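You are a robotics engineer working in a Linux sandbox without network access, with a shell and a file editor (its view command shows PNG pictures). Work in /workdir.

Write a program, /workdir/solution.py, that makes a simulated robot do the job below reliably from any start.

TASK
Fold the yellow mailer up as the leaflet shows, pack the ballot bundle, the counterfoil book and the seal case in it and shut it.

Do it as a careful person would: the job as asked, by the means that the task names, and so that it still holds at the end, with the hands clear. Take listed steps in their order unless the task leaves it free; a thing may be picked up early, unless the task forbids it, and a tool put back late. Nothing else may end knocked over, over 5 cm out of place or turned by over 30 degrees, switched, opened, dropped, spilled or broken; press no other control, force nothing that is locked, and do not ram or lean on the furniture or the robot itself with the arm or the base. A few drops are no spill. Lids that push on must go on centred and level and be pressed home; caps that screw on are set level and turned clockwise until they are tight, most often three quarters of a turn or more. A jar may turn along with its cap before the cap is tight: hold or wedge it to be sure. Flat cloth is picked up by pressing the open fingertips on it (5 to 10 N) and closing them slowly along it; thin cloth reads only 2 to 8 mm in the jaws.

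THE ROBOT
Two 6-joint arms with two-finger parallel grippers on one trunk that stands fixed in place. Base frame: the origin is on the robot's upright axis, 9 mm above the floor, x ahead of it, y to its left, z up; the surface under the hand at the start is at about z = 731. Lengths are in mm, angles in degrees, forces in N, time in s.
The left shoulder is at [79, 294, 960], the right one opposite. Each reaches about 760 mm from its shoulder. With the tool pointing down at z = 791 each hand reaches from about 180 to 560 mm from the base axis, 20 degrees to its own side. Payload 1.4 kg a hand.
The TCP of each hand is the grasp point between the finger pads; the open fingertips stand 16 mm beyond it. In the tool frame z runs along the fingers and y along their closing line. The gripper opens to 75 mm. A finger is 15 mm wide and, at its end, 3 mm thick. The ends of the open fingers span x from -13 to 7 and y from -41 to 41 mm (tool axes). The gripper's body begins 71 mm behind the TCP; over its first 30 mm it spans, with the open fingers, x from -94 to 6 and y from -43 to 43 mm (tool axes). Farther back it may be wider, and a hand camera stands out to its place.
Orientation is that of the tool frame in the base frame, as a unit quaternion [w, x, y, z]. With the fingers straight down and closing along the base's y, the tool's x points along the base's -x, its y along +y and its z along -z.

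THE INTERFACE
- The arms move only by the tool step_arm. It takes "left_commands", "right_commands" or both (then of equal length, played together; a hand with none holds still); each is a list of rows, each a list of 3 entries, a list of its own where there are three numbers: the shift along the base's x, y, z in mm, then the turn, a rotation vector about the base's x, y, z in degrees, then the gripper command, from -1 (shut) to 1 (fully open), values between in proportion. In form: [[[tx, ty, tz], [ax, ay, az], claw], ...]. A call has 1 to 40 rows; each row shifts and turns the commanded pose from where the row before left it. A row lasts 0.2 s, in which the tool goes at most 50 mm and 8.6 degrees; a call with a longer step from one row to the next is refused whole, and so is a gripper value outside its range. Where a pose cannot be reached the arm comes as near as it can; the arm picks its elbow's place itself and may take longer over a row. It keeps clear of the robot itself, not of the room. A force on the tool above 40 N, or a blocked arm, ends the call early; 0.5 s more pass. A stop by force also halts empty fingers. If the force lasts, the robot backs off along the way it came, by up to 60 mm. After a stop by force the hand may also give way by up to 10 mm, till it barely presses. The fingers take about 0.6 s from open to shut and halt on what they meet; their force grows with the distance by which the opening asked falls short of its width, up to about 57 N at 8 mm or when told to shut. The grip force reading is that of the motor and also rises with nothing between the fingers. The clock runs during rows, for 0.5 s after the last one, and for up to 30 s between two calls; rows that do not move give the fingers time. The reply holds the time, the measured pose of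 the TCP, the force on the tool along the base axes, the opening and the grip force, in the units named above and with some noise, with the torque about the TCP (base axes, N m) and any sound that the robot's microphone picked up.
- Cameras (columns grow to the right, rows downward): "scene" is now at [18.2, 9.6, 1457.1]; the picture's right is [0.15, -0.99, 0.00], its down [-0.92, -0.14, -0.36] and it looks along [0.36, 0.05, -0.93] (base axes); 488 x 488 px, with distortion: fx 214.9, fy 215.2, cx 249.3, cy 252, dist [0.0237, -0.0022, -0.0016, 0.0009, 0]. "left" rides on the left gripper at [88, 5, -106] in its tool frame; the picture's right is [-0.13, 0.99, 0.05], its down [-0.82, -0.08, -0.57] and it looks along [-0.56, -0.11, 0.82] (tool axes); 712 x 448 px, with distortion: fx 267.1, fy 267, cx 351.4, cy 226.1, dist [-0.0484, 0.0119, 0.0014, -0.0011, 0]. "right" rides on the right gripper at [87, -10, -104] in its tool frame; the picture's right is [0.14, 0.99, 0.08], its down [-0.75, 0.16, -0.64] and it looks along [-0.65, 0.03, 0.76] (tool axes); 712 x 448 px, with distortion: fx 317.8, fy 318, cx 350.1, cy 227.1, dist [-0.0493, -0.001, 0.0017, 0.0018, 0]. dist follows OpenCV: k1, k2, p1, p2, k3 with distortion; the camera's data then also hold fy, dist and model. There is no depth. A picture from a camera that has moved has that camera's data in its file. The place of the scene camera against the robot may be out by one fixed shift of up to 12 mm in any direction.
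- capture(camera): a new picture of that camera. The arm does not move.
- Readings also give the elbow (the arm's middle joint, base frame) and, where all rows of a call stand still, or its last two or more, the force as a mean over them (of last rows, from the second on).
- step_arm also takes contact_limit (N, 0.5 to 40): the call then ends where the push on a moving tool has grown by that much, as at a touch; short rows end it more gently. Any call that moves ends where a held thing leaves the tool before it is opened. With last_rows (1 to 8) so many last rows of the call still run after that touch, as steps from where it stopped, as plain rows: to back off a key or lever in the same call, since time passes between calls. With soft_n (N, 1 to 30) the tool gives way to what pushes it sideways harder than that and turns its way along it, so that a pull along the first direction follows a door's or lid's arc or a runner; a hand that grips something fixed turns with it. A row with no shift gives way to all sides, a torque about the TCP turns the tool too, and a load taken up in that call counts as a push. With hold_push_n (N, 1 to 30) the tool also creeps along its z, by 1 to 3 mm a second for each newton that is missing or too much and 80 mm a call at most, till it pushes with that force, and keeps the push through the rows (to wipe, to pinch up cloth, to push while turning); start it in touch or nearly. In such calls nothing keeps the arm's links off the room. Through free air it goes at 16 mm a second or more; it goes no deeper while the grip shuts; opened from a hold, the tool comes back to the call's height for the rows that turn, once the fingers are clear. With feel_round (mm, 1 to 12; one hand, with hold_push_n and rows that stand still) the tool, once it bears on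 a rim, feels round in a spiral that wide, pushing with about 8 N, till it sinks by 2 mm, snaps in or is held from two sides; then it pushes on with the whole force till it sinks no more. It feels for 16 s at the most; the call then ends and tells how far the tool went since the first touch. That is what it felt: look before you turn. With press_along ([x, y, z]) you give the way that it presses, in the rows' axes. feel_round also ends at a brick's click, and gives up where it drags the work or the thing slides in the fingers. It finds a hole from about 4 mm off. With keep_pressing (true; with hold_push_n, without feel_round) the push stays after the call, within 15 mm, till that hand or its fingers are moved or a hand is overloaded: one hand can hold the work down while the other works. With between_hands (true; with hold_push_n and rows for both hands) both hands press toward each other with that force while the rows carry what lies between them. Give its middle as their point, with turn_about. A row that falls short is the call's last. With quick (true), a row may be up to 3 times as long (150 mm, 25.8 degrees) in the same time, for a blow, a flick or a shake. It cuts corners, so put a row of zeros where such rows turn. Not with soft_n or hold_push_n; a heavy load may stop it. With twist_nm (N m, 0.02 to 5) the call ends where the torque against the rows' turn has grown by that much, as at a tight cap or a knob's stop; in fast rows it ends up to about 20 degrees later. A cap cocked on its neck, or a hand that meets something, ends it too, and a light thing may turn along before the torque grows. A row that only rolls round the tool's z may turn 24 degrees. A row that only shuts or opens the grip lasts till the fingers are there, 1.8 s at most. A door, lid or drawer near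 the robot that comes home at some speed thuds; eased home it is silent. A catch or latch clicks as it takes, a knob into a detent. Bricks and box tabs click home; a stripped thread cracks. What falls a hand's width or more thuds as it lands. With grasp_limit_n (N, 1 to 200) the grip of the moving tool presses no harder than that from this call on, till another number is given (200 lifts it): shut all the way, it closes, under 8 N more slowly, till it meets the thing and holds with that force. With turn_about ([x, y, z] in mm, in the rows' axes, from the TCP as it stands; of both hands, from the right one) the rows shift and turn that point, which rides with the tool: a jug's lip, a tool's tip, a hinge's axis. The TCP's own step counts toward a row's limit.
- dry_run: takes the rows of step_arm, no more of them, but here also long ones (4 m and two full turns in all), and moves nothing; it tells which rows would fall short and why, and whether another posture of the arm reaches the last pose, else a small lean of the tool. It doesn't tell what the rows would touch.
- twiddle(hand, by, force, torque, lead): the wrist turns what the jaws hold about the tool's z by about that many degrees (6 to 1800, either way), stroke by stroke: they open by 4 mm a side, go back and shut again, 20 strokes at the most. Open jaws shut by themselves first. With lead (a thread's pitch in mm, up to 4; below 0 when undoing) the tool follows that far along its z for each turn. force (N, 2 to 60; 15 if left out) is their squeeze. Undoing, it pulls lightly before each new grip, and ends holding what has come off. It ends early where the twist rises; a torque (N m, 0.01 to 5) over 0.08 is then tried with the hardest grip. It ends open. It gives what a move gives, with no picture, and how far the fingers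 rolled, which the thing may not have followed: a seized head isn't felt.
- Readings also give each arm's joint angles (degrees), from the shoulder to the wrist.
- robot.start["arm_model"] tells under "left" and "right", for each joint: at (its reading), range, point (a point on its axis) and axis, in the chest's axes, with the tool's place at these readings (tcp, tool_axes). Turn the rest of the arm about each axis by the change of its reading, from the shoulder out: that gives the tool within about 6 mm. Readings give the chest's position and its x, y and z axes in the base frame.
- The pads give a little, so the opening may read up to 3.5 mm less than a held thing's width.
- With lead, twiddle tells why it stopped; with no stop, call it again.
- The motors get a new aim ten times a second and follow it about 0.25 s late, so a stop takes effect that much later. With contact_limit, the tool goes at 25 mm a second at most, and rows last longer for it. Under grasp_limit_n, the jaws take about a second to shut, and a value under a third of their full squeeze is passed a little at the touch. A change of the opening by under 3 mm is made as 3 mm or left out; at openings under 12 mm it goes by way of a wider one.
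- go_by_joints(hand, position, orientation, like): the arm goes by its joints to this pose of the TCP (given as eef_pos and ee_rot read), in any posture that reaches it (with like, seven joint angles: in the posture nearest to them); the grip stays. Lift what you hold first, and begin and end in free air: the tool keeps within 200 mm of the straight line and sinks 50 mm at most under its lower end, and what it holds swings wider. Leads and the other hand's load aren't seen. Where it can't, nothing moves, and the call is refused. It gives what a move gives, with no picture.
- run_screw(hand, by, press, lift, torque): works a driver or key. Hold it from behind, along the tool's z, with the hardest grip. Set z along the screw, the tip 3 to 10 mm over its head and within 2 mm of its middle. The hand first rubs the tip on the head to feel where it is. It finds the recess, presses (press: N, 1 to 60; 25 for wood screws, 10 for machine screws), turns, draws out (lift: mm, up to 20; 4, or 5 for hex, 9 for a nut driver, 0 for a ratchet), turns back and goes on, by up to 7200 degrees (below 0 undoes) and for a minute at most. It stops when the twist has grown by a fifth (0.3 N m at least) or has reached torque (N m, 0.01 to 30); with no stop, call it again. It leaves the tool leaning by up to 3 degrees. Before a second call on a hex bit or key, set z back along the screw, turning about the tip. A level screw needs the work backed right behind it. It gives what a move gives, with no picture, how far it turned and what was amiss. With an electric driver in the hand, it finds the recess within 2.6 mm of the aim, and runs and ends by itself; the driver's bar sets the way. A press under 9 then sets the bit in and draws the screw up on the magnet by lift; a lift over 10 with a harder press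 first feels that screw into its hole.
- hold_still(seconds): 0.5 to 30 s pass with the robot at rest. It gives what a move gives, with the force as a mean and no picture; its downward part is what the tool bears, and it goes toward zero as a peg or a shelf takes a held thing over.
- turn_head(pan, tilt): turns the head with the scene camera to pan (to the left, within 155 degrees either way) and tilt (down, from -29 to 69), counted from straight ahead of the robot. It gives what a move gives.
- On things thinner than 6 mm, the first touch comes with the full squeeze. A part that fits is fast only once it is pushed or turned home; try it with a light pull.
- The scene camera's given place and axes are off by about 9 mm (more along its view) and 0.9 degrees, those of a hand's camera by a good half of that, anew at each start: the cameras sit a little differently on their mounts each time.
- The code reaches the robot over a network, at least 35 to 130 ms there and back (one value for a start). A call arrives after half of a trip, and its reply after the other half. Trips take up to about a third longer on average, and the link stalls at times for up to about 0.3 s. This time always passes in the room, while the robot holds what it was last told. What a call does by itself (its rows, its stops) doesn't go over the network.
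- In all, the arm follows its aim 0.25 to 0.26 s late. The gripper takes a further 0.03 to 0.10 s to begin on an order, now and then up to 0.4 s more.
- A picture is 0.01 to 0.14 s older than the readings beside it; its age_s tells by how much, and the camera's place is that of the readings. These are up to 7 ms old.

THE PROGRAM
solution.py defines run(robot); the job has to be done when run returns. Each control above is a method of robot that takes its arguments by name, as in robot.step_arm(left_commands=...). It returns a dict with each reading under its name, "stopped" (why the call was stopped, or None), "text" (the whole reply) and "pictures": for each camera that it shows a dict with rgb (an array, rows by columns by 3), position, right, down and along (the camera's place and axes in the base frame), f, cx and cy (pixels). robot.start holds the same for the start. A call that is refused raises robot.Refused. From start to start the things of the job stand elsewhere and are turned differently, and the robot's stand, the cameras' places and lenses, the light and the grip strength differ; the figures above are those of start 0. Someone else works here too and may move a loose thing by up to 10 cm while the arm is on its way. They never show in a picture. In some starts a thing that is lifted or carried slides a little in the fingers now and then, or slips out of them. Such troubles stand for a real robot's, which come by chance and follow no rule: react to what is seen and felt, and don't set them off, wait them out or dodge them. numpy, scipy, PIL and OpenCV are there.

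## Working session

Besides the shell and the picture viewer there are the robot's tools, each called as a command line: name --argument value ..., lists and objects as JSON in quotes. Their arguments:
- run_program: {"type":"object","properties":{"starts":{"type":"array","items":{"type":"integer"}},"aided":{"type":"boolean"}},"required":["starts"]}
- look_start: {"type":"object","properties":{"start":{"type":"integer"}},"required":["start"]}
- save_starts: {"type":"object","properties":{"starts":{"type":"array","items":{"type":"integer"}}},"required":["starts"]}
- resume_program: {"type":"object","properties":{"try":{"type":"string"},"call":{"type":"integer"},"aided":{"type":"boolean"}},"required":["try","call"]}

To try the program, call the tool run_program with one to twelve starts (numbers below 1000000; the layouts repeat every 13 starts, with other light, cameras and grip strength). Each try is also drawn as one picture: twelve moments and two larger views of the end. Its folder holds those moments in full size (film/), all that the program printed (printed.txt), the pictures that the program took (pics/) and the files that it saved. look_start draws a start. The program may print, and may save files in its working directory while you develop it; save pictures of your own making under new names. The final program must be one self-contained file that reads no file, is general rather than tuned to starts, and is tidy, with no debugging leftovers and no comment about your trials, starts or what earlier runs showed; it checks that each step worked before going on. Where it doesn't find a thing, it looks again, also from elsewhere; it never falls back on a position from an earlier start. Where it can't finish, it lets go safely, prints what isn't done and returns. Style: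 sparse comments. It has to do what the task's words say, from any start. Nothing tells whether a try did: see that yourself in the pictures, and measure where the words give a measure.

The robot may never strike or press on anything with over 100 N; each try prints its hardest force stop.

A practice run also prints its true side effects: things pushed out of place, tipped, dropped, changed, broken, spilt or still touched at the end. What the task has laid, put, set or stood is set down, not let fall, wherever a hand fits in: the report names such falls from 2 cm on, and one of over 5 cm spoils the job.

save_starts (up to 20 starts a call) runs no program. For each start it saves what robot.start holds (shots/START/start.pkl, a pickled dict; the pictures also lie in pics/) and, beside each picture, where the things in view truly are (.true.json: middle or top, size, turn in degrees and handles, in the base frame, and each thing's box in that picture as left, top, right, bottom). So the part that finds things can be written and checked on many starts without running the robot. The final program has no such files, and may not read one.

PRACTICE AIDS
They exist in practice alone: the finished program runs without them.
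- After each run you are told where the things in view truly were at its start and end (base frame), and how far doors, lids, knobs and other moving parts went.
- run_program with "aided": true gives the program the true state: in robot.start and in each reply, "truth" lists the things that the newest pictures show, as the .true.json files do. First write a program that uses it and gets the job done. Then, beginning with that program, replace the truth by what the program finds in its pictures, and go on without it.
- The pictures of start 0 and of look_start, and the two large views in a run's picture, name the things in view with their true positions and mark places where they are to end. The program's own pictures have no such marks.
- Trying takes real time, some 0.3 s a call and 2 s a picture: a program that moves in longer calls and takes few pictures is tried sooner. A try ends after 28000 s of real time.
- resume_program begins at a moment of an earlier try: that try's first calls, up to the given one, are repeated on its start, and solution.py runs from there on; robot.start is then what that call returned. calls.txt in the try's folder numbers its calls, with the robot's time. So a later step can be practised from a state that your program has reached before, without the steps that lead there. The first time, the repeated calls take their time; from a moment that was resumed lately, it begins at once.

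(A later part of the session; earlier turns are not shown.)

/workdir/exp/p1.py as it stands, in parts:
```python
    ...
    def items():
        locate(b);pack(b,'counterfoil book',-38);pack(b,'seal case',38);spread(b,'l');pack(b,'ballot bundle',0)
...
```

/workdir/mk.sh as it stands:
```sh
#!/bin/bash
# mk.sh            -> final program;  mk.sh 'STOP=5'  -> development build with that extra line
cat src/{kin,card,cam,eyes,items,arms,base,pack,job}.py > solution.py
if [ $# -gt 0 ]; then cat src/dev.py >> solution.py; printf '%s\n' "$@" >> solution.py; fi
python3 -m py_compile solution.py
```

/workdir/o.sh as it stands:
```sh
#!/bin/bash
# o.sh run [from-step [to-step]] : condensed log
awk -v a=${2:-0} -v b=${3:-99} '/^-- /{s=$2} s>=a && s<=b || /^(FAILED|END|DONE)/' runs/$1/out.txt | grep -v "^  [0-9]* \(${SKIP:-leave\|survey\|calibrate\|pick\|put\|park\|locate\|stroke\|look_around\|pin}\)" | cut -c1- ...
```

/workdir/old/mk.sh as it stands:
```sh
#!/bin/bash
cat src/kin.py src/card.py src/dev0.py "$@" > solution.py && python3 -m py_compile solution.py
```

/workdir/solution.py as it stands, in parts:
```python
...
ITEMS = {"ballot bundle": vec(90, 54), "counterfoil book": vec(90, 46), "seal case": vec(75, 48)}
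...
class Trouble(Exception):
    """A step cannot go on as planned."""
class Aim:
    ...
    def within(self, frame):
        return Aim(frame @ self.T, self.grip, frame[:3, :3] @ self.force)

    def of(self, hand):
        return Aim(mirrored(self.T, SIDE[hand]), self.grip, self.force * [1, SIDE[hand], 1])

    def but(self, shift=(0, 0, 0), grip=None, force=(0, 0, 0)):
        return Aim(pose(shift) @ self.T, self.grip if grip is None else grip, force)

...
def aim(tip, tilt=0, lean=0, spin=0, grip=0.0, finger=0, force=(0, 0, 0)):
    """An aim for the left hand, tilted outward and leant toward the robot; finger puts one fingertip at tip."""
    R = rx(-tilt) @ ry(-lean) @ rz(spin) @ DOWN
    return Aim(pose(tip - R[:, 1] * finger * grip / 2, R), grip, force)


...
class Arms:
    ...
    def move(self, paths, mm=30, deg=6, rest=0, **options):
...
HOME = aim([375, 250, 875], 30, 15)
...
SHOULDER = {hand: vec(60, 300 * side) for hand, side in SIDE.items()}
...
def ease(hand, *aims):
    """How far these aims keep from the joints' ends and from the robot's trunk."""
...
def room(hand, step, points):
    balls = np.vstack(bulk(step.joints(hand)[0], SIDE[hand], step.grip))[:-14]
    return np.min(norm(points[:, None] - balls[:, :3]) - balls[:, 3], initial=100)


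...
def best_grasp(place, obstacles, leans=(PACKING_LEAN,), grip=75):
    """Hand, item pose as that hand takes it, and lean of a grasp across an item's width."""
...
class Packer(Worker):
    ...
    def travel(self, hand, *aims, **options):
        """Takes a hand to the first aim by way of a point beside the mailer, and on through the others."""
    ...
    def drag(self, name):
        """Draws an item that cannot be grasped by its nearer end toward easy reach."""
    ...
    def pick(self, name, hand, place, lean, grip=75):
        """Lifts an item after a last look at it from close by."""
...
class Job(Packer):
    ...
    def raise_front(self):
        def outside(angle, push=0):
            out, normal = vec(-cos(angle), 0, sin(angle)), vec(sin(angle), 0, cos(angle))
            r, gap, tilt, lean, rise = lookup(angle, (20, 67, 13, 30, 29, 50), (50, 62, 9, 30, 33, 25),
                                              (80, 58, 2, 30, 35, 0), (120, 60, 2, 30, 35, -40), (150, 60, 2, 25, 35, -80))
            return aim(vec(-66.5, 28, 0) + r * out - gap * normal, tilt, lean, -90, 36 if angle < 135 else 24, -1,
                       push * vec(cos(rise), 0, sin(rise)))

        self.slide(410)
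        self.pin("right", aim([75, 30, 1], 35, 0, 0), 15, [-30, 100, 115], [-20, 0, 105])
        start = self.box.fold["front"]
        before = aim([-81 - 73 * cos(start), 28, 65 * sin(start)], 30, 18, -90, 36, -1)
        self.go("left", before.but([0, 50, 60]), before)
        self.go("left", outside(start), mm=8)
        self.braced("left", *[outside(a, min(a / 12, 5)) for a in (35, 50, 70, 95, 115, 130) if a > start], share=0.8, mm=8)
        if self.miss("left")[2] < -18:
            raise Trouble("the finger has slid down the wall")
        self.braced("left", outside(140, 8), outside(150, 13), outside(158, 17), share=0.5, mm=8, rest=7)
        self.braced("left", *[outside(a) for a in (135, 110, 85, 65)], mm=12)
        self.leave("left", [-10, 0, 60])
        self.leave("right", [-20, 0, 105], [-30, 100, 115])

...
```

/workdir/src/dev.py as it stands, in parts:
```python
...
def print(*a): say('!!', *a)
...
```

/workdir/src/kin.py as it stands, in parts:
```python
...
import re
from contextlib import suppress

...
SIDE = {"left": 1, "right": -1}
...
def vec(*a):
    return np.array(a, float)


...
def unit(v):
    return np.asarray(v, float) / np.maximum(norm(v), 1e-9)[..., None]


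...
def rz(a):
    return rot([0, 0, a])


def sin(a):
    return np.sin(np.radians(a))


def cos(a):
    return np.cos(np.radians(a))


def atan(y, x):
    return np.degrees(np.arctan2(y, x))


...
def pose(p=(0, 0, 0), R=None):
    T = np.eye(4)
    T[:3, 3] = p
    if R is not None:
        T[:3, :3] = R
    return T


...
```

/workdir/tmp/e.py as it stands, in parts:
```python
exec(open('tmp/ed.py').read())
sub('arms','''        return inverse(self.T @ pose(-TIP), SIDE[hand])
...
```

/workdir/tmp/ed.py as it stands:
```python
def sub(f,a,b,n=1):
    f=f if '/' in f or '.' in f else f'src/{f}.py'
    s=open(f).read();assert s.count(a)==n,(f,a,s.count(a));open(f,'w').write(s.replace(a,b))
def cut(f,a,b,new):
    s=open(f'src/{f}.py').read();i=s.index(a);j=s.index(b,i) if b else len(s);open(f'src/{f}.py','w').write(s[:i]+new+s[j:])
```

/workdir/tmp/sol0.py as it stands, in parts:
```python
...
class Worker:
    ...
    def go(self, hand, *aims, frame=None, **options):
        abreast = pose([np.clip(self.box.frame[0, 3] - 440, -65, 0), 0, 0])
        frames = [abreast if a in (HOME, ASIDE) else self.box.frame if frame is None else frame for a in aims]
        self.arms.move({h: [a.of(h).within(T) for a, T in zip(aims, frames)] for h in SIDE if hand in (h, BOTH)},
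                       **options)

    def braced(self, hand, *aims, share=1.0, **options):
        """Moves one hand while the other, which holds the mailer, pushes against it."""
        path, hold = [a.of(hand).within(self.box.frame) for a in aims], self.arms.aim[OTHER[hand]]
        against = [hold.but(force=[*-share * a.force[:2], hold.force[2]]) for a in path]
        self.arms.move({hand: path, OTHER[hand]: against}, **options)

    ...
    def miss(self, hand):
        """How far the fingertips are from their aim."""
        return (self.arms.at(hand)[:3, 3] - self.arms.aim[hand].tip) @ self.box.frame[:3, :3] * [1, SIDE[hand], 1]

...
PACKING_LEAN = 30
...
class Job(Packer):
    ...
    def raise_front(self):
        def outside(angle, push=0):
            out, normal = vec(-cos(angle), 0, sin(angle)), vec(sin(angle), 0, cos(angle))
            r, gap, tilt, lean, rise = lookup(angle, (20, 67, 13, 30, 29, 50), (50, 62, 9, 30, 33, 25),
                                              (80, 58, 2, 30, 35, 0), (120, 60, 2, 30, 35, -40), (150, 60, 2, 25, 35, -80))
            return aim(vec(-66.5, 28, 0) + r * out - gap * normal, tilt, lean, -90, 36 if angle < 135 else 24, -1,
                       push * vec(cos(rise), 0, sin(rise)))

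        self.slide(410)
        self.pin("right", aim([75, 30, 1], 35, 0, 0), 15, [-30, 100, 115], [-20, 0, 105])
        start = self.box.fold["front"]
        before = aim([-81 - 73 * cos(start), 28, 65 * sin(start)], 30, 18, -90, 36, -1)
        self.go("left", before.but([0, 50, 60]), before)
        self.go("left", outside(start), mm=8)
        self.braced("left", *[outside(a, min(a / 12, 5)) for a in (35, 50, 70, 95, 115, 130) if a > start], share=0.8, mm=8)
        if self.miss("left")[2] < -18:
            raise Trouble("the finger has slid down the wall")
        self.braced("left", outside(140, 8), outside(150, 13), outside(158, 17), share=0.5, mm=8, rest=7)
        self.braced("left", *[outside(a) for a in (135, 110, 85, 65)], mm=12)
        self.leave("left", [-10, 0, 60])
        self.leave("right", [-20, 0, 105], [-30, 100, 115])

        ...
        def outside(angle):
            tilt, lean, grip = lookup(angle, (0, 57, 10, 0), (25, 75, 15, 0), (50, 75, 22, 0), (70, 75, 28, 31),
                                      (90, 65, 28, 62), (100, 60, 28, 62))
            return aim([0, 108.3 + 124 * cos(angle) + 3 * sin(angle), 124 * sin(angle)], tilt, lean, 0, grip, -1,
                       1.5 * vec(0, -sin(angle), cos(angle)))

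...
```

```bash
cd /workdir && cat src/pack.py; SKIP='survey\|let_go\|leave\|stroke' W=150 ./o.sh 085_start27 1 1 | head -60
```

```text
SHOULDER = {hand: vec(60, 300 * side) for hand, side in SIDE.items()}
PACKING_LEAN = 30


def ease(hand, *aims):
    """How far these aims keep from the joints' ends and from the robot's trunk."""
    margins = []
    for step in aims:
        q, margin = step.joints(hand)
        x, _, z, radius = np.vstack(bulk(q, SIDE[hand], step.grip))[:-14].T
        margins += [margin, np.min(np.hypot(np.maximum(x - 152, 0), np.maximum(abs(z - 825) - 25, 0)) - radius)]
    return min(margins)


def standing(frame, angles):
    """Points on the edges of all that stands up from the table."""
    places = folded(frame, angles)[RIM[:, 0].astype(int)]
    points = dot(places[:, :3, :3], RIM[:, None, 1:4]) + places[:, :3, 3]
    return points[points[:, 2] > frame[2, 3] + 8]


def room(hand, step, points):
    balls = np.vstack(bulk(step.joints(hand)[0], SIDE[hand], step.grip))[:-14]
    return np.min(norm(points[:, None] - balls[:, :3]) - balls[:, 3], initial=100)


def footprint(name, place):
    return apply(place, vec([1, 1, 0], [1, 0, 0], [1, -1, 0], [0, -1, 0], [-1, -1, 0], [-1, 0, 0], [-1, 1, 0],
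                            [0, 1, 0]) * [*ITEMS[name] / 2, 0])


def values_at(cells, points):
    return cells[tuple(np.clip(cell_of(points), 0, np.array(cells.shape) - 1).T)]


def grasp_at(place, lean, grip=75):
    return aim([-3, 0, 5], 0, lean, 0, grip).within(place)


def best_grasp(place, obstacles, leans=(PACKING_LEAN,), grip=75):
    """Hand, item pose as that hand takes it, and lean of a grasp across an item's width."""
    for lean in leans:
        for hand in sorted(SIDE, key=lambda h: -SIDE[h] * place[1, 3]):
            options = []
            for turned in (place, place @ pose(R=rz(180))):
                path = [grasp_at(turned, lean, grip).but([0, 0, z]) for z in (0, 50, 100)]
                options.append((min(ease(hand, *path), *(room(hand, step, obstacles) + 5 for step in path)), turned))
            margin, turned = max(options, key=lambda option: option[0])
            if margin > 7:
                return hand, turned, lean
    return None


class Packer(Worker):
    """Handles the three items."""

    def __init__(self, robot):
        super().__init__(robot)
        self.items, self.laid, self.packed = {}, set(), {}
        self.top = self.leaflet = self.swept = self.elbowroom = self.carried = None

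    @property
    def table(self):
        return self.box.frame[2, 3] - 1.5

    def obstacles(self):
        return standing(self.box.frame, self.box.fold)

    def spot(self, view, name, within=2000):
        """Looks for an item in one view, up to some distance from where it was last."""
        where = (distance(self.top) < 10) & (distance(self.leaflet) > 20)
        if name in self.items:
            where &= norm(GRID - self.items[name][:2, 3]) < within
        place, clarity = find_item(view, name, self.table, where, ~shadow(self.box.frame, self.box.fold))
        if clarity < 0.12 or view.sees(footprint(name, place) + [0, 0, 16]).mean() < (0.6 if view.camera in SIDE else 1):
            return False
        if clarity < 0.3 and not (name in self.items and norm(place[:3, 3] - self.items[name][:3, 3]) < 15):
            return False
        self.items[name] = place
        return True

    def locate(self, name):
        if self.spot(self.scene, name, 160):
            return
        for outlook in (ASIDE, aim([380, 330, 960], 0, 15), aim([330, 170, 960], 0, 10, 60)):
            self.go(BOTH, outlook, frame=ROOM, rest=1)
            if any(self.spot(self.capture(camera)[0], name) for camera in CAMERAS[::-1]):
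                return self.go(BOTH, HOME)
        raise Trouble(f"the {name} is not to be seen")

    def travel(self, hand, *aims, **options):
        """Takes a hand to the first aim by way of a point beside the mailer, and on through the others."""
        start = self.arms.aim[hand]
        a, b = ((step.tip - self.box.frame[:3, 3] - [50, 0, 0]) * [1, SIDE[hand], 1] for step in (start, aims[0]))
        if a[0] * b[0] < 0 and self.box.fold["back"] > 45:
            share = a[0] / (a[0] - b[0])
            outward = max(300 - a[1] - share * (b[1] - a[1]), 0) * SIDE[hand]
            aims = start.toward(aims[0], share).but([0, outward, 0]), *aims
        self.arms.move({hand: aims}, **options)

    def drag(self, name):
        """Draws an item that cannot be grasped by its nearer end toward easy reach."""
        place = self.items[name]
        hand = "left" if place[1, 3] > self.box.frame[1, 3] else "right"
        goal = vec(470, 340 * SIDE[hand], self.table + 16)
        start = min(apply(place, [[18, 0, 16], [-18, 0, 16]]), key=lambda end: norm(end - goal))
        way = unit(goal - start) * min(norm(goal - start), 80)
        push = max((aim(start, tilt, lean) for tilt in (0, 20) for lean in (-10, 5, 20, 35, 50)),
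                   key=lambda a: min(ease(hand, a, a.but(way), a.but([0, 0, 60])), room(hand, a, self.obstacles()), 20))
        self.travel(hand, push.but([0, 0, 90]), push.but([0, 0, 12]))
        self.arms.move({hand: [push.but(force=[0, 0, -4]), push.but(way, force=unit(way) * 2 - [0, 0, 4])]}, mm=6)
        self.arms.move({hand: [push.but(way), push.but(way + [0, 0, 90])]})
        self.travel(hand, HOME.of(hand))

    def pick(self, name, hand, place, lean, grip=75):
        """Lifts an item after a last look at it from close by."""
        for _ in range(3):
            grasp = grasp_at(place, lean, grip)
            self.travel(hand, grasp.but([0, 0, 110]), grasp.but([0, 0, 55]), rest=1)
            if not self.spot(self.capture(hand)[0], name, 130):
                raise Trouble(f"the {name} is not under the hand")
            seen = max((self.items[name] @ pose(R=rz(turn)) for turn in (0, 180)), key=lambda T: T[:3, 0] @ place[:3, 0])
            moved, place = inv(place) @ seen, seen
            if norm(moved[:3, 3]) < 25 and abs(heading(moved)) < 12:
                break
            if best_grasp(place, self.obstacles(), [lean], grip) is None or ease(hand, grasp_at(place, lean)) < 7:
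                raise Trouble(f"the {name} has moved")
        grasp = grasp_at(place, lean, grip)
        self.arms.move({hand: [grasp.but([0, 0, 30])]}, mm=12, rest=1)
        grasp = grasp.but((grasp.tip - self.arms.at(hand)[:3, 3]) * [0.7, 0.7, 0])
        self.arms.move({hand: [grasp.but([0, 0, 20]), grasp]}, mm=8)
        self.arms.move({hand: [grasp.but(grip=0)]}, rest=5, grasp_limit_n=18)
        self.check_held(name, hand)
        self.carried = name, hand, place, lean
        self.arms.move({hand: [grasp.but([0, 0, 100], 0)]}, mm=20)
        self.check_held(name, hand)

    def check_held(self, name, hand):
        if abs(self.arms.opening(hand) - ITEMS[name][1]) > 4:
            raise Trouble(f"the {name} is not in the hand")

    def put(self, name, hand, place, lean):
        grasp, free = grasp_at(place, lean, 0), ITEMS[name][1] + 6
        self.arms.move({hand: [grasp.but([0, 0, 35])]}, mm=20, rest=1)
        self.check_held(name, hand)
        grasp = grasp.but((grasp.tip - self.arms.at(hand)[:3, 3]) * [0.7, 0.7, 0])
        self.arms.move({hand: [grasp.but([0, 0, -1])]}, mm=8, rest=1)
        self.arms.move({hand: [grasp.but([0, 0, -1], free)]}, rest=3)
        self.arms.move({hand: [grasp.but([0, 0, z], free) for z in (8, 16, 25, 100)]})
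        self.items[name], self.carried = place, None

    def let_go(self):
        """An item that is still in the hand is first put back."""
        if self.carried:
            (name, hand, place, lean), self.carried = self.carried, None
            with suppress(Trouble, self.robot.Refused):
                self.check_held(name, hand)
                now, above = self.arms.aim[hand], grasp_at(place, lean, 0).but([0, 0, 100])
                self.arms.move({hand: [now.but([0, 0, above.tip[2] - now.tip[2]], 0)]}, mm=20)
                self.travel(hand, above, mm=20)
                self.put(name, hand, place, lean)
        super().let_go()

    def handy(self, name, grip=75):
        """A grasp for an item, which is dragged to where there is one."""
        for _ in range(4):
            self.locate(name)
            grasp = best_grasp(self.items[name], self.obstacles(), (PACKING_LEAN, 15, 0, 42, -15), grip)
            if grasp:
                return grasp
            self.drag(name)
            self.survey()
        raise Trouble(f"the {name} cannot be grasped")

    def parking(self, name, hand, lean, obstacles):
        """A place on the bare table, out of the way of the work, from which an item can be packed."""
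        others = cover([footprint(other, place) for other, place in self.items.items() if other != name])
        free = (distance(others) > 28) & (distance(self.leaflet) > 40) & (distance(~self.top) > 6)
        free &= distance(self.swept | shadow(self.box.frame, self.box.fold)) > 15
        places = [pose([*p, self.table], rz(atan(*(p - SHOULDER[hand])[::-1]))) for p in GRID[::3, ::3][free[::3, ::3]]]
        places = [place for place in places if values_at(free, footprint(name, place)).all()]
        crowding = distance(distance(self.elbowroom) > 10) + np.maximum(30 - distance(~self.top), 0) / 3

        def cost(place):
            return norm(place[:3, 3] - self.items[name][:3, 3]) + 30 * values_at(crowding, footprint(name, place)).max()

        for place in sorted(places, key=cost):
            paths = [grasp_at(place, a).but([0, 0, z]) for a in (lean, PACKING_LEAN) for z in (0, 100)]
            if all(ease(hand, step) > 12 and room(hand, step, obstacles) > 15 for step in paths):
                return place
        raise Trouble(f"there is no room for the {name}")

    def park(self, name, obstacles):
        hand, place, lean = self.handy(name)
        goal = self.parking(name, hand, lean, obstacles)
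        self.pick(name, hand, place, lean)
        self.travel(hand, grasp_at(goal, lean, 0).but([0, 0, 50]), mm=20)
        self.put(name, hand, goal, lean)
        self.travel(hand, HOME.of(hand))

    def in_box(self, name):
        """An item's pose in the mailer, if it lies there."""
        place = inv(self.box.frame) @ self.items[name]
        return place if abs(place[0, 3]) < 64 and abs(place[1, 3]) < 100 else None

    def is_packed(self, name):
        """An item that fell in or lies askew counts only if it cannot be taken up and laid anew."""
        self.locate(name)
        place = self.in_box(name)
        if place is None:
            return False
        neat = name in self.laid and (abs(footprint(name, place)[:, :2] - [6, 0]) < [60, 90]).all()
        if neat or not best_grasp(self.items[name], self.obstacles(), grip=ITEMS[name][1] + 12):
            self.packed[name] = place[1, 3]
        return name in self.packed

    def pack(self, name):
        """The first two items go to either side, and the last between them."""
        self.laid.discard(name)
        others, inside = list(self.packed.values()), self.in_box(name) is not None
        hand, place, lean = self.handy(name, ITEMS[name][1] + 12 if inside else 75)
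        if lean != PACKING_LEAN:
            return self.park(name, self.obstacles())
        middle = -sum(np.sign(v) * ITEMS[other][1] for other, v in self.packed.items()) / 2 * (len(others) > 1)
        v = max((38 * SIDE[hand], -38 * SIDE[hand], middle), key=lambda v: min((abs(v - w) for w in others), default=0))
        if v == middle and not inside:
            self.spread(hand, middle)
        self.pick(name, hand, place, lean, ITEMS[name][1] + 12 if inside else 75)
        over = grasp_at(pose([-20, v * SIDE[hand], 105]), lean, 0)
        if not inside:
            self.travel(hand, over.but([0, 250, 0]).of(hand).within(self.box.frame), mm=20, rest=1)
        self.check_held(name, hand)
        before = self.box.frame
        if not self.find(self.capture(OTHER[hand], "scene")) or norm(self.box.frame[:3, 3] - before[:3, 3]) > 30:
            raise Trouble("the mailer has moved")
        self.go(hand, over.but([0, 60, 0]), over.but([15, 0, -5]), mm=20)
        self.check_held(name, hand)
        self.put(name, hand, self.box.frame @ pose([8, v, 1.5]), lean)
        self.laid.add(name)
        self.go(hand, over, HOME)

    def spread(self, hand, v):
        middle = aim([5, v * SIDE[hand], 7], 0, PACKING_LEAN)
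        self.go(hand, middle.but([-25, 0, 110]), middle.but([0, 0, 50]))
        self.go(hand, middle, mm=8)
        self.go(hand, *[middle.but(grip=grip) for grip in range(15, 56, 5)], rest=1)
        self.go(hand, middle.but(grip=50), middle.but([0, 0, 50], 50), middle.but([-25, 0, 110]), HOME)
-- 1 clear a space
 * 16 spot scene ballot bundle True [595 216 30] err [-2 1 -1]
  17 pick l[218 330 58]e[-2 -1 -1]F[-1 0 1]g75 box[0 0 0] 
 * 18 spot left ballot bundle True [592 215 30] err [-5 2 -1]
  19 pick l[214 329 34]e[-1 0 -1]F[1 0 0]g75 box[0 0 0] 
  20 pick l[215 329 4]e[-2 0 -1]F[-1 0 1]g75 box[0 0 0] 
  21 pick l[215 329 4]e[-4 0 -3]F[-1 1 0]g54 box[0 0 0] 
  22 pick l[215 329 104]e[-1 0 -3]F[-1 0 -2]g54 box[0 0 0] 
  23 park l[222 483 54]e[-5 0 -4]F[1 0 0]g54 box[0 0 0] 
  24 put l[222 483 38]e[-4 1 -3]F[-1 0 -1]g54 box[0 0 0] 
  25 put l[224 483 2]e[-4 1 -2]F[0 0 1]g54 box[0 0 0] 
  26 put l[224 483 2]e[-4 1 -3]F[-1 1 2]g60 box[0 0 0] 
  27 put l[224 483 104]e[4 1 4]F[1 -1 0]g60 box[0 0 0] 
  28 park l[2 376 137]e[2 0 3]F[0 0 0]g29 box[0 0 0] 
 * 32 see 0.97 [392 -126 3] box[0 0 0]
 * 32 spot scene counterfoil book True [613 84 15] err [5 -1 0]
  33 pick l[228 199 58]e[0 -2 2]F[1 0 0]g74 box[0 0 0] 
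 * 34 spot left counterfoil book False [613 84 15] err [56 -5 0]
!! put the counterfoil book aside: the counterfoil book is not under the hand
 * 44 see 0.98 [392 -126 3] box[-1 0 0]
 * 44 spot scene counterfoil book True [664 94 15] err [4 -1 0]
  45 drag l[265 202 26]e[-2 -1 0]F[0 0 1]g0 box[-1 0 0] 
  48 drag l[222 270 14]e[-10 3 -12]F[4 -3 2]g0 box[-1 0 0] 
  49 drag l[222 270 104]e[1 -1 1]F[0 -1 -1]g0 box[-1 0 0] 
  50 drag l[2 376 137]e[1 1 2]F[3 1 0]g0 box[-1 0 0] 
 * 54 see 0.98 [392 -126 3] box[-1 0 0]
 * 54 spot scene counterfoil book True [663 94 15] err [4 -1 0]
  55 drag l[265 202 26]e[-2 -1 -1]F[0 -1 2]g0 box[-1 0 0] 
  58 drag l[222 270 14]e[-9 3 -12]F[3 -2 2]g0 box[-1 0 0] 
  59 drag l[222 270 104]e[2 0 2]F[0 1 -2]g0 box[-1 0 0] 
  60 drag l[2 376 137]e[2 0 2]F[2 0 0]g0 box[-1 0 0] 
 * 64 see 0.98 [392 -126 3] box[-1 0 0]
 * 64 spot scene counterfoil book True [663 94 15] err [4 -1 0]
  65 drag l[265 202 26]e[-3 0 -2]F[1 -1 2]g0 box[-1 0 0] 
  68 drag l[222 270 14]e[-9 3 -12]F[2 -3 2]g0 box[-1 0 0] 
  69 drag l[222 270 104]e[2 0 0]F[1 0 -1]g0 box[-1 0 0] 
  70 drag l[2 376 137]e[1 0 2]F[2 0 0]g0 box[-1 0 0] 
 * 74 see 0.98 [392 -126 3] box[-1 0 0]
 * 74 spot scene counterfoil book True [663 94 15] err [4 -1 0]
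  75 drag l[265 202 26]e[-2 1 -3]F[3 -1 0]g0 box[-1 0 0] 
  78 drag l[222 270 14]e[-9 3 -12]F[3 -3 2]g0 box[-1 0 0] 
  79 drag l[222 270 104]e[1 -1 0]F[1 0 -1]g0 box[-1 0 0] 
  80 drag l[2 376 137]e[1 0 1]F[0 -1 0]g0 box[-1 0 0] 
 * 84 see 0.98 [392 -126 3] box[-1 0 0]
!! put the counterfoil book aside: the counterfoil book cannot be grasped
 * 94 see 0.98 [392 -126 3] box[-1 0 0]
 * 94 spot scene counterfoil book True [663 94 15] err [4 -1 0]
  95 drag l[264 203 26]e[-1 -2 -1]F[-1 0 1]g0 box[-1 0 0] 
  98 drag l[222 270 14]e[-8 3 -12]F[1 -2 3]g0 box[-1 0 0] 
  99 drag l[222 270 104]e[2 1 1]F[-1 1 -1]g0 box[-1 0 0] 
  100 drag l[2 377 137]e[1 0 1]F[3 0 0]g0 box[-1 0 0] 
 * 104 see 0.98 [392 -126 3] box[-1 0 0]
 * 104 spot scene counterfoil book True [663 94 15] err [4 -1 0]
  105 drag l[264 202 26]e[-3 0 -4]F[-2 1 1]g0 box[-1 0 0] 
  108 drag l[222 270 14]e[-10 3 -13]F[1 -2 2]g0 box[-1 0 0] 
  109 drag l[222 270 104]e[2 0 1]F[1 -1 -2]g0 box[-1 0 0] 
  110 drag l[2 377 137]e[1 0 1]F[2 0 0]g0 box[-1 0 0] 
 * 114 see 0.99 [392 -126 3] box[-1 0 0]
 * 114 spot scene counterfoil book True [663 94 15] err [4 -1 0]
  115 drag l[264 202 26]e[0 -1 -2]F[2 -1 0]g0 box[-1 0 0] 
```

```bash
cd /workdir && cat > tmp/e1.py <<'E'
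exec(open('tmp/ed.py').read())
cut('pack','    def drag(self, name):','    def pick(self','''    def sweep(self, name):
        """Pushes an item that cannot be grasped toward easy reach, or as nearly that way as a finger can."""
        place, obstacles = self.items[name], self.obstacles()
        hand = "left" if place[1, 3] > 0 else "right"
        toward = unit(vec(430, 350 * SIDE[hand], place[2, 3]) - place[:3, 3])
        for turn, lean, tilt in product((0, 30, -30, 60, -60, 90, -90), (20, 35, 5, 50, -10, 62), (0, -25 * SIDE[hand])):
            way = rz(turn) @ toward
            spot = place[:3, 3] - way * (abs(way @ place[:3, :2]) @ ITEMS[name] / 2 + 20)
            start = aim([0, 0, 7], tilt, lean).within(facing(hand, spot))
            path = [start.but(along * way + [0, 0, up]) for along, up in ((0, 70), (0, 20), (0, 0), (95, 0), (85, 5), (85, 80))]
            if min(ease(hand, *path), *(room(hand, step, obstacles) for step in path)) > 5:
                self.travel(hand, *path[:2])
                self.arms.move({hand: path[2:]}, mm=10)
                return self.travel(hand, HOME.of(hand))
        raise Trouble(f"the {name} is out of reach")

''')
sub('pack','self.drag(name)','self.sweep(name)')
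sub('pack','''def grasp_at(place, lean, grip=75):
    return aim([-3, 0, 5], 0, lean, 0, grip).within(place)
''','''def facing(hand, point):
    """A pose at this point that looks away from a hand's shoulder."""
    return pose(point, rz(atan(*(point[:2] - SHOULDER[hand])[::-1])))


def grasp_at(place, lean, grip=75):
    """A grasp at an item's middle or, with the hand stretched far out, at its nearer end."""
    return aim([-3 - 1.5 * max(lean - 42, 0), 0, 5], 0, lean, 0, grip).within(place)
''')
sub('pack','[pose([*p, self.table], rz(atan(*(p - SHOULDER[hand])[::-1]))) for p in','[facing(hand, vec(*p, self.table)) for p in')
sub('job','aim([75, 30, 1], 35, 0, 0), 15','aim([22, 50, 1], 35, 0, 0), 15')
E
python3 tmp/e1.py; head -14 src/kin.py; sed -i 's/^from contextlib import suppress/from contextlib import suppress\nfrom itertools import product/' src/kin.py; ./mk.sh; cat > tmp/cov.py <<'E'
exec(open('solution.py').read())
none=np.zeros((0,3))
for r in (560,600,640,680,720):
  for b in (-20,10):
    p=vec(60+r*cos(b),300+r*sin(b),737)
    print(r,b,[ (g:=best_grasp(pose(p,rz(b+y)),none,(30,15,0,42,-15,55))) and g[0][0]+str(g[2]) for y in range(-90,90,15)])
E
python3 tmp/cov.py
```

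```text
"""Folds the yellow mailer, packs the three election items into it and shuts it."""
import re
from contextlib import suppress

import cv2
import numpy as np
from scipy import ndimage
from scipy.spatial.transform import Rotation

SIDE = {"left": 1, "right": -1}
DOWN = np.diag([-1.0, 1.0, -1.0])
LIMITS = np.array([[-148, 173], [-88, 118], [2, 175], [-88, 88], [2, 178], [-118, 118]], float)
Q_REF = np.array([0, 0, 90, 90, 90, 0.0])
JOINT_AT = np.array([[60, 300, 919], [80, 300, 960], [80, 300, 1224],
560 -20 ['r55', None, 'l42', 'l30', 'l30', 'l30', 'l30', 'l30', 'l30', 'l30', 'l42', 'r55']
560 10 [None, None, 'l42', 'l30', 'l30', 'l30', 'l30', 'l30', 'l30', 'l30', 'l42', None]
600 -20 ['r55', None, 'l55', 'l42', 'l42', 'l30', 'l30', 'l30', 'l42', 'l42', 'l55', 'r55']
600 10 [None, None, 'l55', 'l42', 'l42', 'l30', 'l30', 'l30', 'l42', 'l42', 'l55', None]
640 -20 [None, None, None, 'l55', 'l42', 'l42', 'l42', 'l42', 'l42', 'l55', 'r55', 'r55']
640 10 [None, None, None, 'l55', 'l42', 'l42', 'l42', 'l42', 'l42', 'l55', None, None]
680 -20 [None, None, None, None, 'l55', 'l55', 'l55', 'l55', 'l55', None, None, None]
680 10 [None, None, None, None, 'l55', 'l55', 'l55', 'l55', 'l55', None, None, None]
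720 -20 [None, None, None, None, None, 'l55', 'l55', 'l55', None, None, None, None]
720 10 [None, None, None, None, None, 'l55', 'l55', 'l55', None, None, None, None]
```

```bash
cd /workdir && ./mk.sh 'STOP=2' 'ONCE=3'; grep '== 0' runs/085_start27/out.txt;  grep '== 5' runs/085_start{30,61,28}/out.txt
```

```text
== 0 call 16 t=24
runs/085_start30/out.txt:== 5 call 126 t=208
runs/085_start61/out.txt:== 5 call 244 t=363
runs/085_start28/out.txt:== 5 call 133 t=212
```

resume_program --try "085_start27" --call 16 --aided true

```text
start 27: the program ran to its end; ended at 114 s after 52 calls; force stops 0; side effects: none; picture: runs/086_start27/film.png
truly, at the start (base frame, mm): yellow mailer middle [393.0, -127.0, 736.0], turned -87.0 degrees; ballot bundle middle [598.0, 215.0, 743.0], turned 31.0 degrees; yellow mailer inside top [397.0, -127.0, 738.0], turned -87.0 degrees; counterfoil book middle [619.0, 84.0, 743.0], turned -165.0 degrees; seal case middle [498.0, -422.0, 743.0], turned -43.0 degrees; yellow mailer right front ear middle [298.0, -267.0, 736.0], turned to -0.0 degrees (shut 90.0, open 0.0); yellow mailer right outer wall middle [400.0, -272.0, 736.0], turned to -0.0 degrees (shut 90.0, open 0.0); yellow mailer front wall middle [290.0, -132.0, 736.0], turned to 0.0 degrees (shut 90.0, open 0.0); yellow mailer right wall top middle [402.0, -312.0, 736.0], turned to 0.0 degrees (shut 90.0, open 0.0); yellow mailer right inner wall middle [404.0, -351.0, 736.0], turned to 0.0 degrees (shut 90.0, open 0.0); yellow mailer right back ear middle [501.0, -257.0, 736.0], turned to 0.0 degrees (shut 90.0, open 0.0); yellow mailer back wall middle [496.0, -122.0, 736.0], turned to -0.0 degrees (shut 90.0, open 0.0); yellow mailer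 left front ear middle [285.0, 3.0, 736.0], turned to -0.0 degrees (shut 90.0, open 0.0); yellow mailer left outer wall middle [386.0, 18.0, 736.0], turned to 0.0 degrees (shut 90.0, open 0.0); yellow mailer right lid wing middle [604.0, -242.0, 736.0], turned to 0.0 degrees (shut 90.0, open 0.0); yellow mailer left wall top middle [384.0, 58.0, 736.0], turned to 0.0 degrees (shut 90.0, open 0.0)
truly, at the end (base frame, mm): yellow mailer middle [393.0, -127.0, 736.0], turned -87.0 degrees; ballot bundle middle [600.0, 362.0, 743.0], turned 8.0 degrees; yellow mailer inside top [397.0, -127.0, 738.0], turned -87.0 degrees; counterfoil book middle [508.0, 424.0, 743.0], turned -164.0 degrees; seal case middle [498.0, -422.0, 743.0], turned -43.0 degrees; yellow mailer right front ear middle [298.0, -267.0, 736.0], turned to -0.0 degrees (shut 90.0, open 0.0); yellow mailer right outer wall middle [400.0, -272.0, 736.0], turned to -0.0 degrees (shut 90.0, open 0.0); yellow mailer right wall top middle [402.0, -312.0, 736.0], turned to 0.0 degrees (shut 90.0, open 0.0); yellow mailer right inner wall middle [404.0, -351.0, 736.0], turned to 0.0 degrees (shut 90.0, open 0.0); yellow mailer front wall middle [290.0, -132.0, 736.0], turned to 0.0 degrees (shut 90.0, open 0.0); yellow mailer left inner wall middle [383.0, 97.0, 736.0], turned to 0.0 degrees (shut 90.0, open 0.0); yellow mailer right back ear middle [501.0, -257.0, 736.0], turned to 0.0 degrees (shut 90.0, open 0.0); yellow mailer left wall top middle [384.0, 58.0, 736.0], turned to 0.0 degrees (shut 90.0, open 0.0); yellow mailer back wall middle [496.0, -122.0, 736.0], turned to -0.0 degrees (shut 90.0, open 0.0); yellow mailer left outer wall middle [386.0, 18.0, 736.0], turned to 0.0 degrees (shut 90.0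, open 0.0); yellow mailer left front ear middle [285.0, 3.0, 736.0], turned to -0.0 degrees (shut 90.0, open 0.0)
truly, parts that move: yellow mailer right front ear turns from 90 (shut) to 0 (open) degrees: -0 at the start, -0 to -0 on the way, -0 at the end; yellow mailer right outer wall turns from 90 (shut) to 0 (open) degrees: -0 at the start, -0 to -0 on the way, -0 at the end; yellow mailer front wall turns from 90 (shut) to 0 (open) degrees: 0 at the start, 0 to 0 on the way, 0 at the end; yellow mailer right wall top turns from 90 (shut) to 0 (open) degrees: 0 at the start, 0 to 0 on the way, 0 at the end; yellow mailer right inner wall turns from 90 (shut) to 0 (open) degrees: 0 at the start, 0 to 0 on the way, 0 at the end; yellow mailer right back ear turns from 90 (shut) to 0 (open) degrees: 0 at the start, 0 to 0 on the way, 0 at the end; yellow mailer back wall turns from 90 (shut) to 0 (open) degrees: -0 at the start, -0 to -0 on the way, -0 at the end; yellow mailer left front ear turns from 90 (shut) to 0 (open) degrees: -0 at the start, -0 to -0 on the way, -0 at the end
```

```bash
cd /workdir && SKIP='survey\|let_go\|leave\|stroke\|pick\|put' W=150 ./o.sh 086_start27 1 1 | head -30; ./mk.sh 'STOP=7' 'ONCE=2'
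```

```text
-- 1 clear a space
 * 16 spot scene ballot bundle True [595 216 30] err [-2 1 -1]
 * 18 spot left ballot bundle True [592 215 30] err [-5 2 -1]
  23 park l[222 483 54]e[-4 0 -4]F[0 -1 0]g54 box[0 0 0] 
  28 park l[2 376 137]e[2 0 2]F[2 0 0]g30 box[0 0 0] 
 * 32 see 0.98 [392 -126 3] box[0 0 0]
 * 32 spot scene counterfoil book True [613 84 15] err [5 -1 0]
 * 34 spot left counterfoil book False [613 84 15] err [56 -5 0]
!! put the counterfoil book aside: the counterfoil book is not under the hand
 * 44 see 0.98 [392 -126 3] box[0 0 0]
 * 44 spot scene counterfoil book True [664 94 15] err [4 -1 0]
  45 sweep l[321 159 26]e[-4 2 -6]F[0 0 1]g0 box[0 0 0] 
  46 sweep l[267 224 86]e[2 -1 1]F[1 -1 -2]g0 box[0 0 0] 
  47 sweep l[2 376 137]e[2 1 1]F[0 0 -1]g0 box[0 0 0] 
 * 51 see 0.98 [392 -126 3] box[-1 0 0]
 * 51 spot scene counterfoil book True [630 147 177] err [6 -2 1]
 * 53 spot left counterfoil book True [626 147 177] err [10 -1 1]
  58 park l[129 547 54]e[-1 0 -2]F[2 1 0]g46 box[-1 0 0] 
  63 park l[2 376 137]e[2 1 2]F[1 0 0]g22 box[-1 0 0] 
 * 67 see 0.98 [392 -126 3] box[-1 0 0]
== 1 call 68 t=114
DONE
END  wall 82
```

resume_program --try "085_start30" --call 126 --aided true

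```text
start 30: the program ran to its end; ended at 323 s after 77 calls; force stops 1, the hardest at 42 N; side effects: none; picture: runs/087_start30/film.png
truly, at the start (base frame, mm): yellow mailer middle [328.0, 6.0, 735.0], turned -83.0 degrees; ballot bundle middle [310.0, 371.0, 742.0], turned 10.0 degrees; yellow mailer inside top [332.0, 6.0, 737.0], turned -83.0 degrees; counterfoil book middle [461.0, -370.0, 742.0], turned 94.0 degrees; seal case middle [419.0, 287.0, 742.0], turned 99.0 degrees; yellow mailer left wall top middle [306.0, 190.0, 735.0], turned to 0.0 degrees (shut 90.0, open 0.0); yellow mailer right outer wall middle [345.0, -138.0, 735.0], turned to -0.0 degrees (shut 90.0, open 0.0); yellow mailer left inner wall middle [302.0, 229.0, 735.0], turned to 0.0 degrees (shut 90.0, open 0.0); yellow mailer left outer wall middle [311.0, 150.0, 735.0], turned to 0.0 degrees (shut 90.0, open 0.0); yellow mailer right wall top middle [350.0, -178.0, 735.0], turned to 0.0 degrees (shut 90.0, open 0.0); yellow mailer right front ear middle [243.0, -140.0, 735.0], turned to -0.0 degrees (shut 90.0, open 0.0); yellow mailer left back ear middle [413.0, 152.0, 735.0], turned to 0.0 degrees (shut 90.0, open 0.0); yellow mailer right inner wall middle [355.0, -217.0, 735.0], turned to 0.0 degrees (shut 90.0, open 0.0); yellow mailer right back ear middle [445.0, -116.0, 735.0], turned to 0.0 degrees (shut 90.0, open 0.0); yellow mailer front wall middle [226.0, -6.0, 735.0], turned to 0.0 degrees (shut 90.0, open 0.0); yellow mailer left front ear middle [211.0, 128.0, 735.0], turned to -0.0 degrees (shut 90.0, open 0.0)
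truly, at the end (base frame, mm): yellow mailer middle [426.0, 80.0, 735.0], turned -86.0 degrees; ballot bundle middle [504.0, 378.0, 742.0], turned 11.0 degrees; yellow mailer inside top [430.0, 80.0, 737.0], turned -86.0 degrees; counterfoil book middle [461.0, -370.0, 742.0], turned 94.0 degrees; seal case middle [482.0, 476.0, 742.0], turned -157.0 degrees; yellow mailer left front ear middle [329.0, 202.0, 769.0], turned to -38.8 degrees (shut 90.0, open 0.0); yellow mailer left wall top middle [413.0, 264.0, 735.0], turned to -0.1 degrees (shut 90.0, open 0.0); yellow mailer left outer wall middle [416.0, 225.0, 735.0], turned to 0.1 degrees (shut 90.0, open 0.0); yellow mailer left inner wall middle [410.0, 304.0, 735.0], turned to 0.1 degrees (shut 90.0, open 0.0); yellow mailer right inner wall middle [441.0, -144.0, 735.0], turned to 0.1 degrees (shut 90.0, open 0.0); yellow mailer front wall middle [357.0, 75.0, 771.0], turned to 86.2 degrees (shut 90.0, open 0.0); yellow mailer left back ear middle [518.0, 222.0, 735.0], turned to 0.0 degrees (shut 90.0, open 0.0); yellow mailer right wall top middle [438.0, -105.0, 735.0], turned to -0.1 degrees (shut 90.0, open 0.0); yellow mailer right front ear middle [347.0, -54.0, 769.0], turned to -38.8 degrees (shut 90.0, open 0.0); yellow mailer right outer wall middle [435.0, -65.0, 735.0], turned to 0.0 degrees (shut 90.0, open 0.0); yellow mailer back wall middle [529.0, 87.0, 735.0], turned to 0.0 degrees (shut 90.0, open 0.0)
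truly, parts that move: yellow mailer left wall top turns from 90 (shut) to 0 (open) degrees: 0 at the start, -0.2 to 0 on the way, -0.1 at the end; yellow mailer right outer wall turns from 90 (shut) to 0 (open) degrees: -0 at the start, -0 to 2.2 on the way, 0 at the end; yellow mailer left inner wall turns from 90 (shut) to 0 (open) degrees: 0 at the start, 0 to 0.2 on the way, 0.1 at the end; yellow mailer left outer wall turns from 90 (shut) to 0 (open) degrees: 0 at the start, 0 to 2.1 on the way, 0.1 at the end; yellow mailer right wall top turns from 90 (shut) to 0 (open) degrees: 0 at the start, -0.1 to 0 on the way, -0.1 at the end; yellow mailer right front ear turns from 90 (shut) to 0 (open) degrees: -0 at the start, -76.1 to -0 on the way, -38.8 at the end; yellow mailer left back ear turns from 90 (shut) to 0 (open) degrees: 0 at the start, 0 to 0 on the way, 0 at the end; yellow mailer right inner wall turns from 90 (shut) to 0 (open) degrees: 0 at the start, 0 to 0.1 on the way, 0.1 at the end
```

```bash
cd /workdir && SKIP='survey\|let_go\|leave\|stroke' W=170 ./o.sh 087_start30 6 6 | head -30
```

```text
-- 6 raise the front wall
 * 136 see 0.98 [400 65 3] box[0 0 0]
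 * 146 see 0.98 [408 76 5] box[0 -1 0]
  147 pin r[22 50 10]e[0 1 1]F[-3 0 0]g0 box[0 -1 0] 
  151 pin r[22 50 1]e[-3 4 -3]F[-1 1 16]g0 box[0 -1 0] 
 * 152 see 0.98 [409 77 5] box[-1 -2 0]
  153 raise_front l[-132 31 28]e[-1 1 -2]F[-1 1 1]g37 box[-1 -2 0] 
  154 raise_front l[-118 32 19]e[-3 2 -4]F[0 -1 0]g37 box[-1 -2 0] 
  155 raise_front l[-15 33 56]e[-20 6 -17]F[-8 2 10]g37 r[21 51 1]e[-3 1 -3]F[2 0 14]g0 box[2 -1 -2] f=114
  >> 159 ['stopped in row 1 (left hand): the force on the tool passed its limit at 42 N (the readings are from after the stop); the commanded pose is now the measured one
  159 raise_front l[-34 38 36]e[0 0 0]F[1 -1 1]g34 r[20 49 4]e[0 0 0]F[-1 1 0]g0 box[28 -1 -3] f=74
!! fold the front: stopped in row 1 (left hand): the force on the tool passed its limit at 42 N (the readings are from after the stop); the commanded pose is now the meas
 * 169 see 0.95 [440 79 1] box[0 -1 -1] f=63/64 lfe=-0/0 rfe=-0/0
 * 180 see 0.96 [420 79 4] box[1 -1 -1]
  181 pin r[22 50 10]e[0 3 -3]F[-4 2 2]g0 box[1 -1 -1] 
  186 pin r[22 50 1]e[-1 5 -4]F[-1 2 16]g0 box[1 -1 -1] 
 * 187 see 0.94 [421 81 4] box[-1 -2 -1]
  188 raise_front l[-94 31 64]e[-4 2 -6]F[-1 2 0]g37 box[-1 -2 -1] 
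  189 raise_front l[-81 33 61]e[-3 2 -6]F[0 1 1]g37 box[-1 -2 -1] 
  190 raise_front l[-15 33 56]e[1 1 -3]F[-3 1 3]g37 r[20 51 1]e[-3 3 -3]F[0 1 13]g0 box[-1 -2 -1] f=134
  195 raise_front l[-2 31 31]e[-4 1 -4]F[-6 1 17]g23 r[20 51 1]e[-2 3 -3]F[-1 1 14]g0 box[1 -1 -1] f=161 lfe=-76 rfe=-76
  196 raise_front l[-82 33 61]e[2 -1 1]F[2 0 -1]g36 r[20 51 1]e[-2 4 -3]F[0 1 17]g0 box[1 -1 -1] f=87 lfe=-39 rfe=-39
 * 202 see 0.98 [421 80 4] box[0 -1 0] f=85/86 lfe=-40/-39 rfe=-37/-39
== 6 call 203 t=323
DONE
END f=86 lfe=-39 lw=13 rfe=-39 wall 149
```

```bash
cd /workdir && cat > tmp/e1.py <<'E'
exec(open('tmp/ed.py').read())
cut('job','''        self.go("left", outside(start), mm=8)
''','''        self.braced("left", outside(140, 8)''','''        for push in (5.5, 7, 8):
            self.braced("left", outside(start), mm=8)
            self.braced("left", *[outside(a, push * min(a / 60, 1)) for a in (35, 50, 70, 95, 115, 130) if a > start],
                        share=0.8, mm=8)
            if self.miss("left")[2] > -11:
                break
            self.braced("left", *[outside(a) for a in (100, 70, 50) if a > start], mm=12)
        else:
            raise Trouble("the finger slides down the wall")
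''')
sub('pack','(PACKING_LEAN, 15, 0, 42, -15)','(PACKING_LEAN, 15, 0, 42, -15, 55)')
E
python3 tmp/e1.py; ./mk.sh 'ONCE=3'
```

```text
(no output)
```

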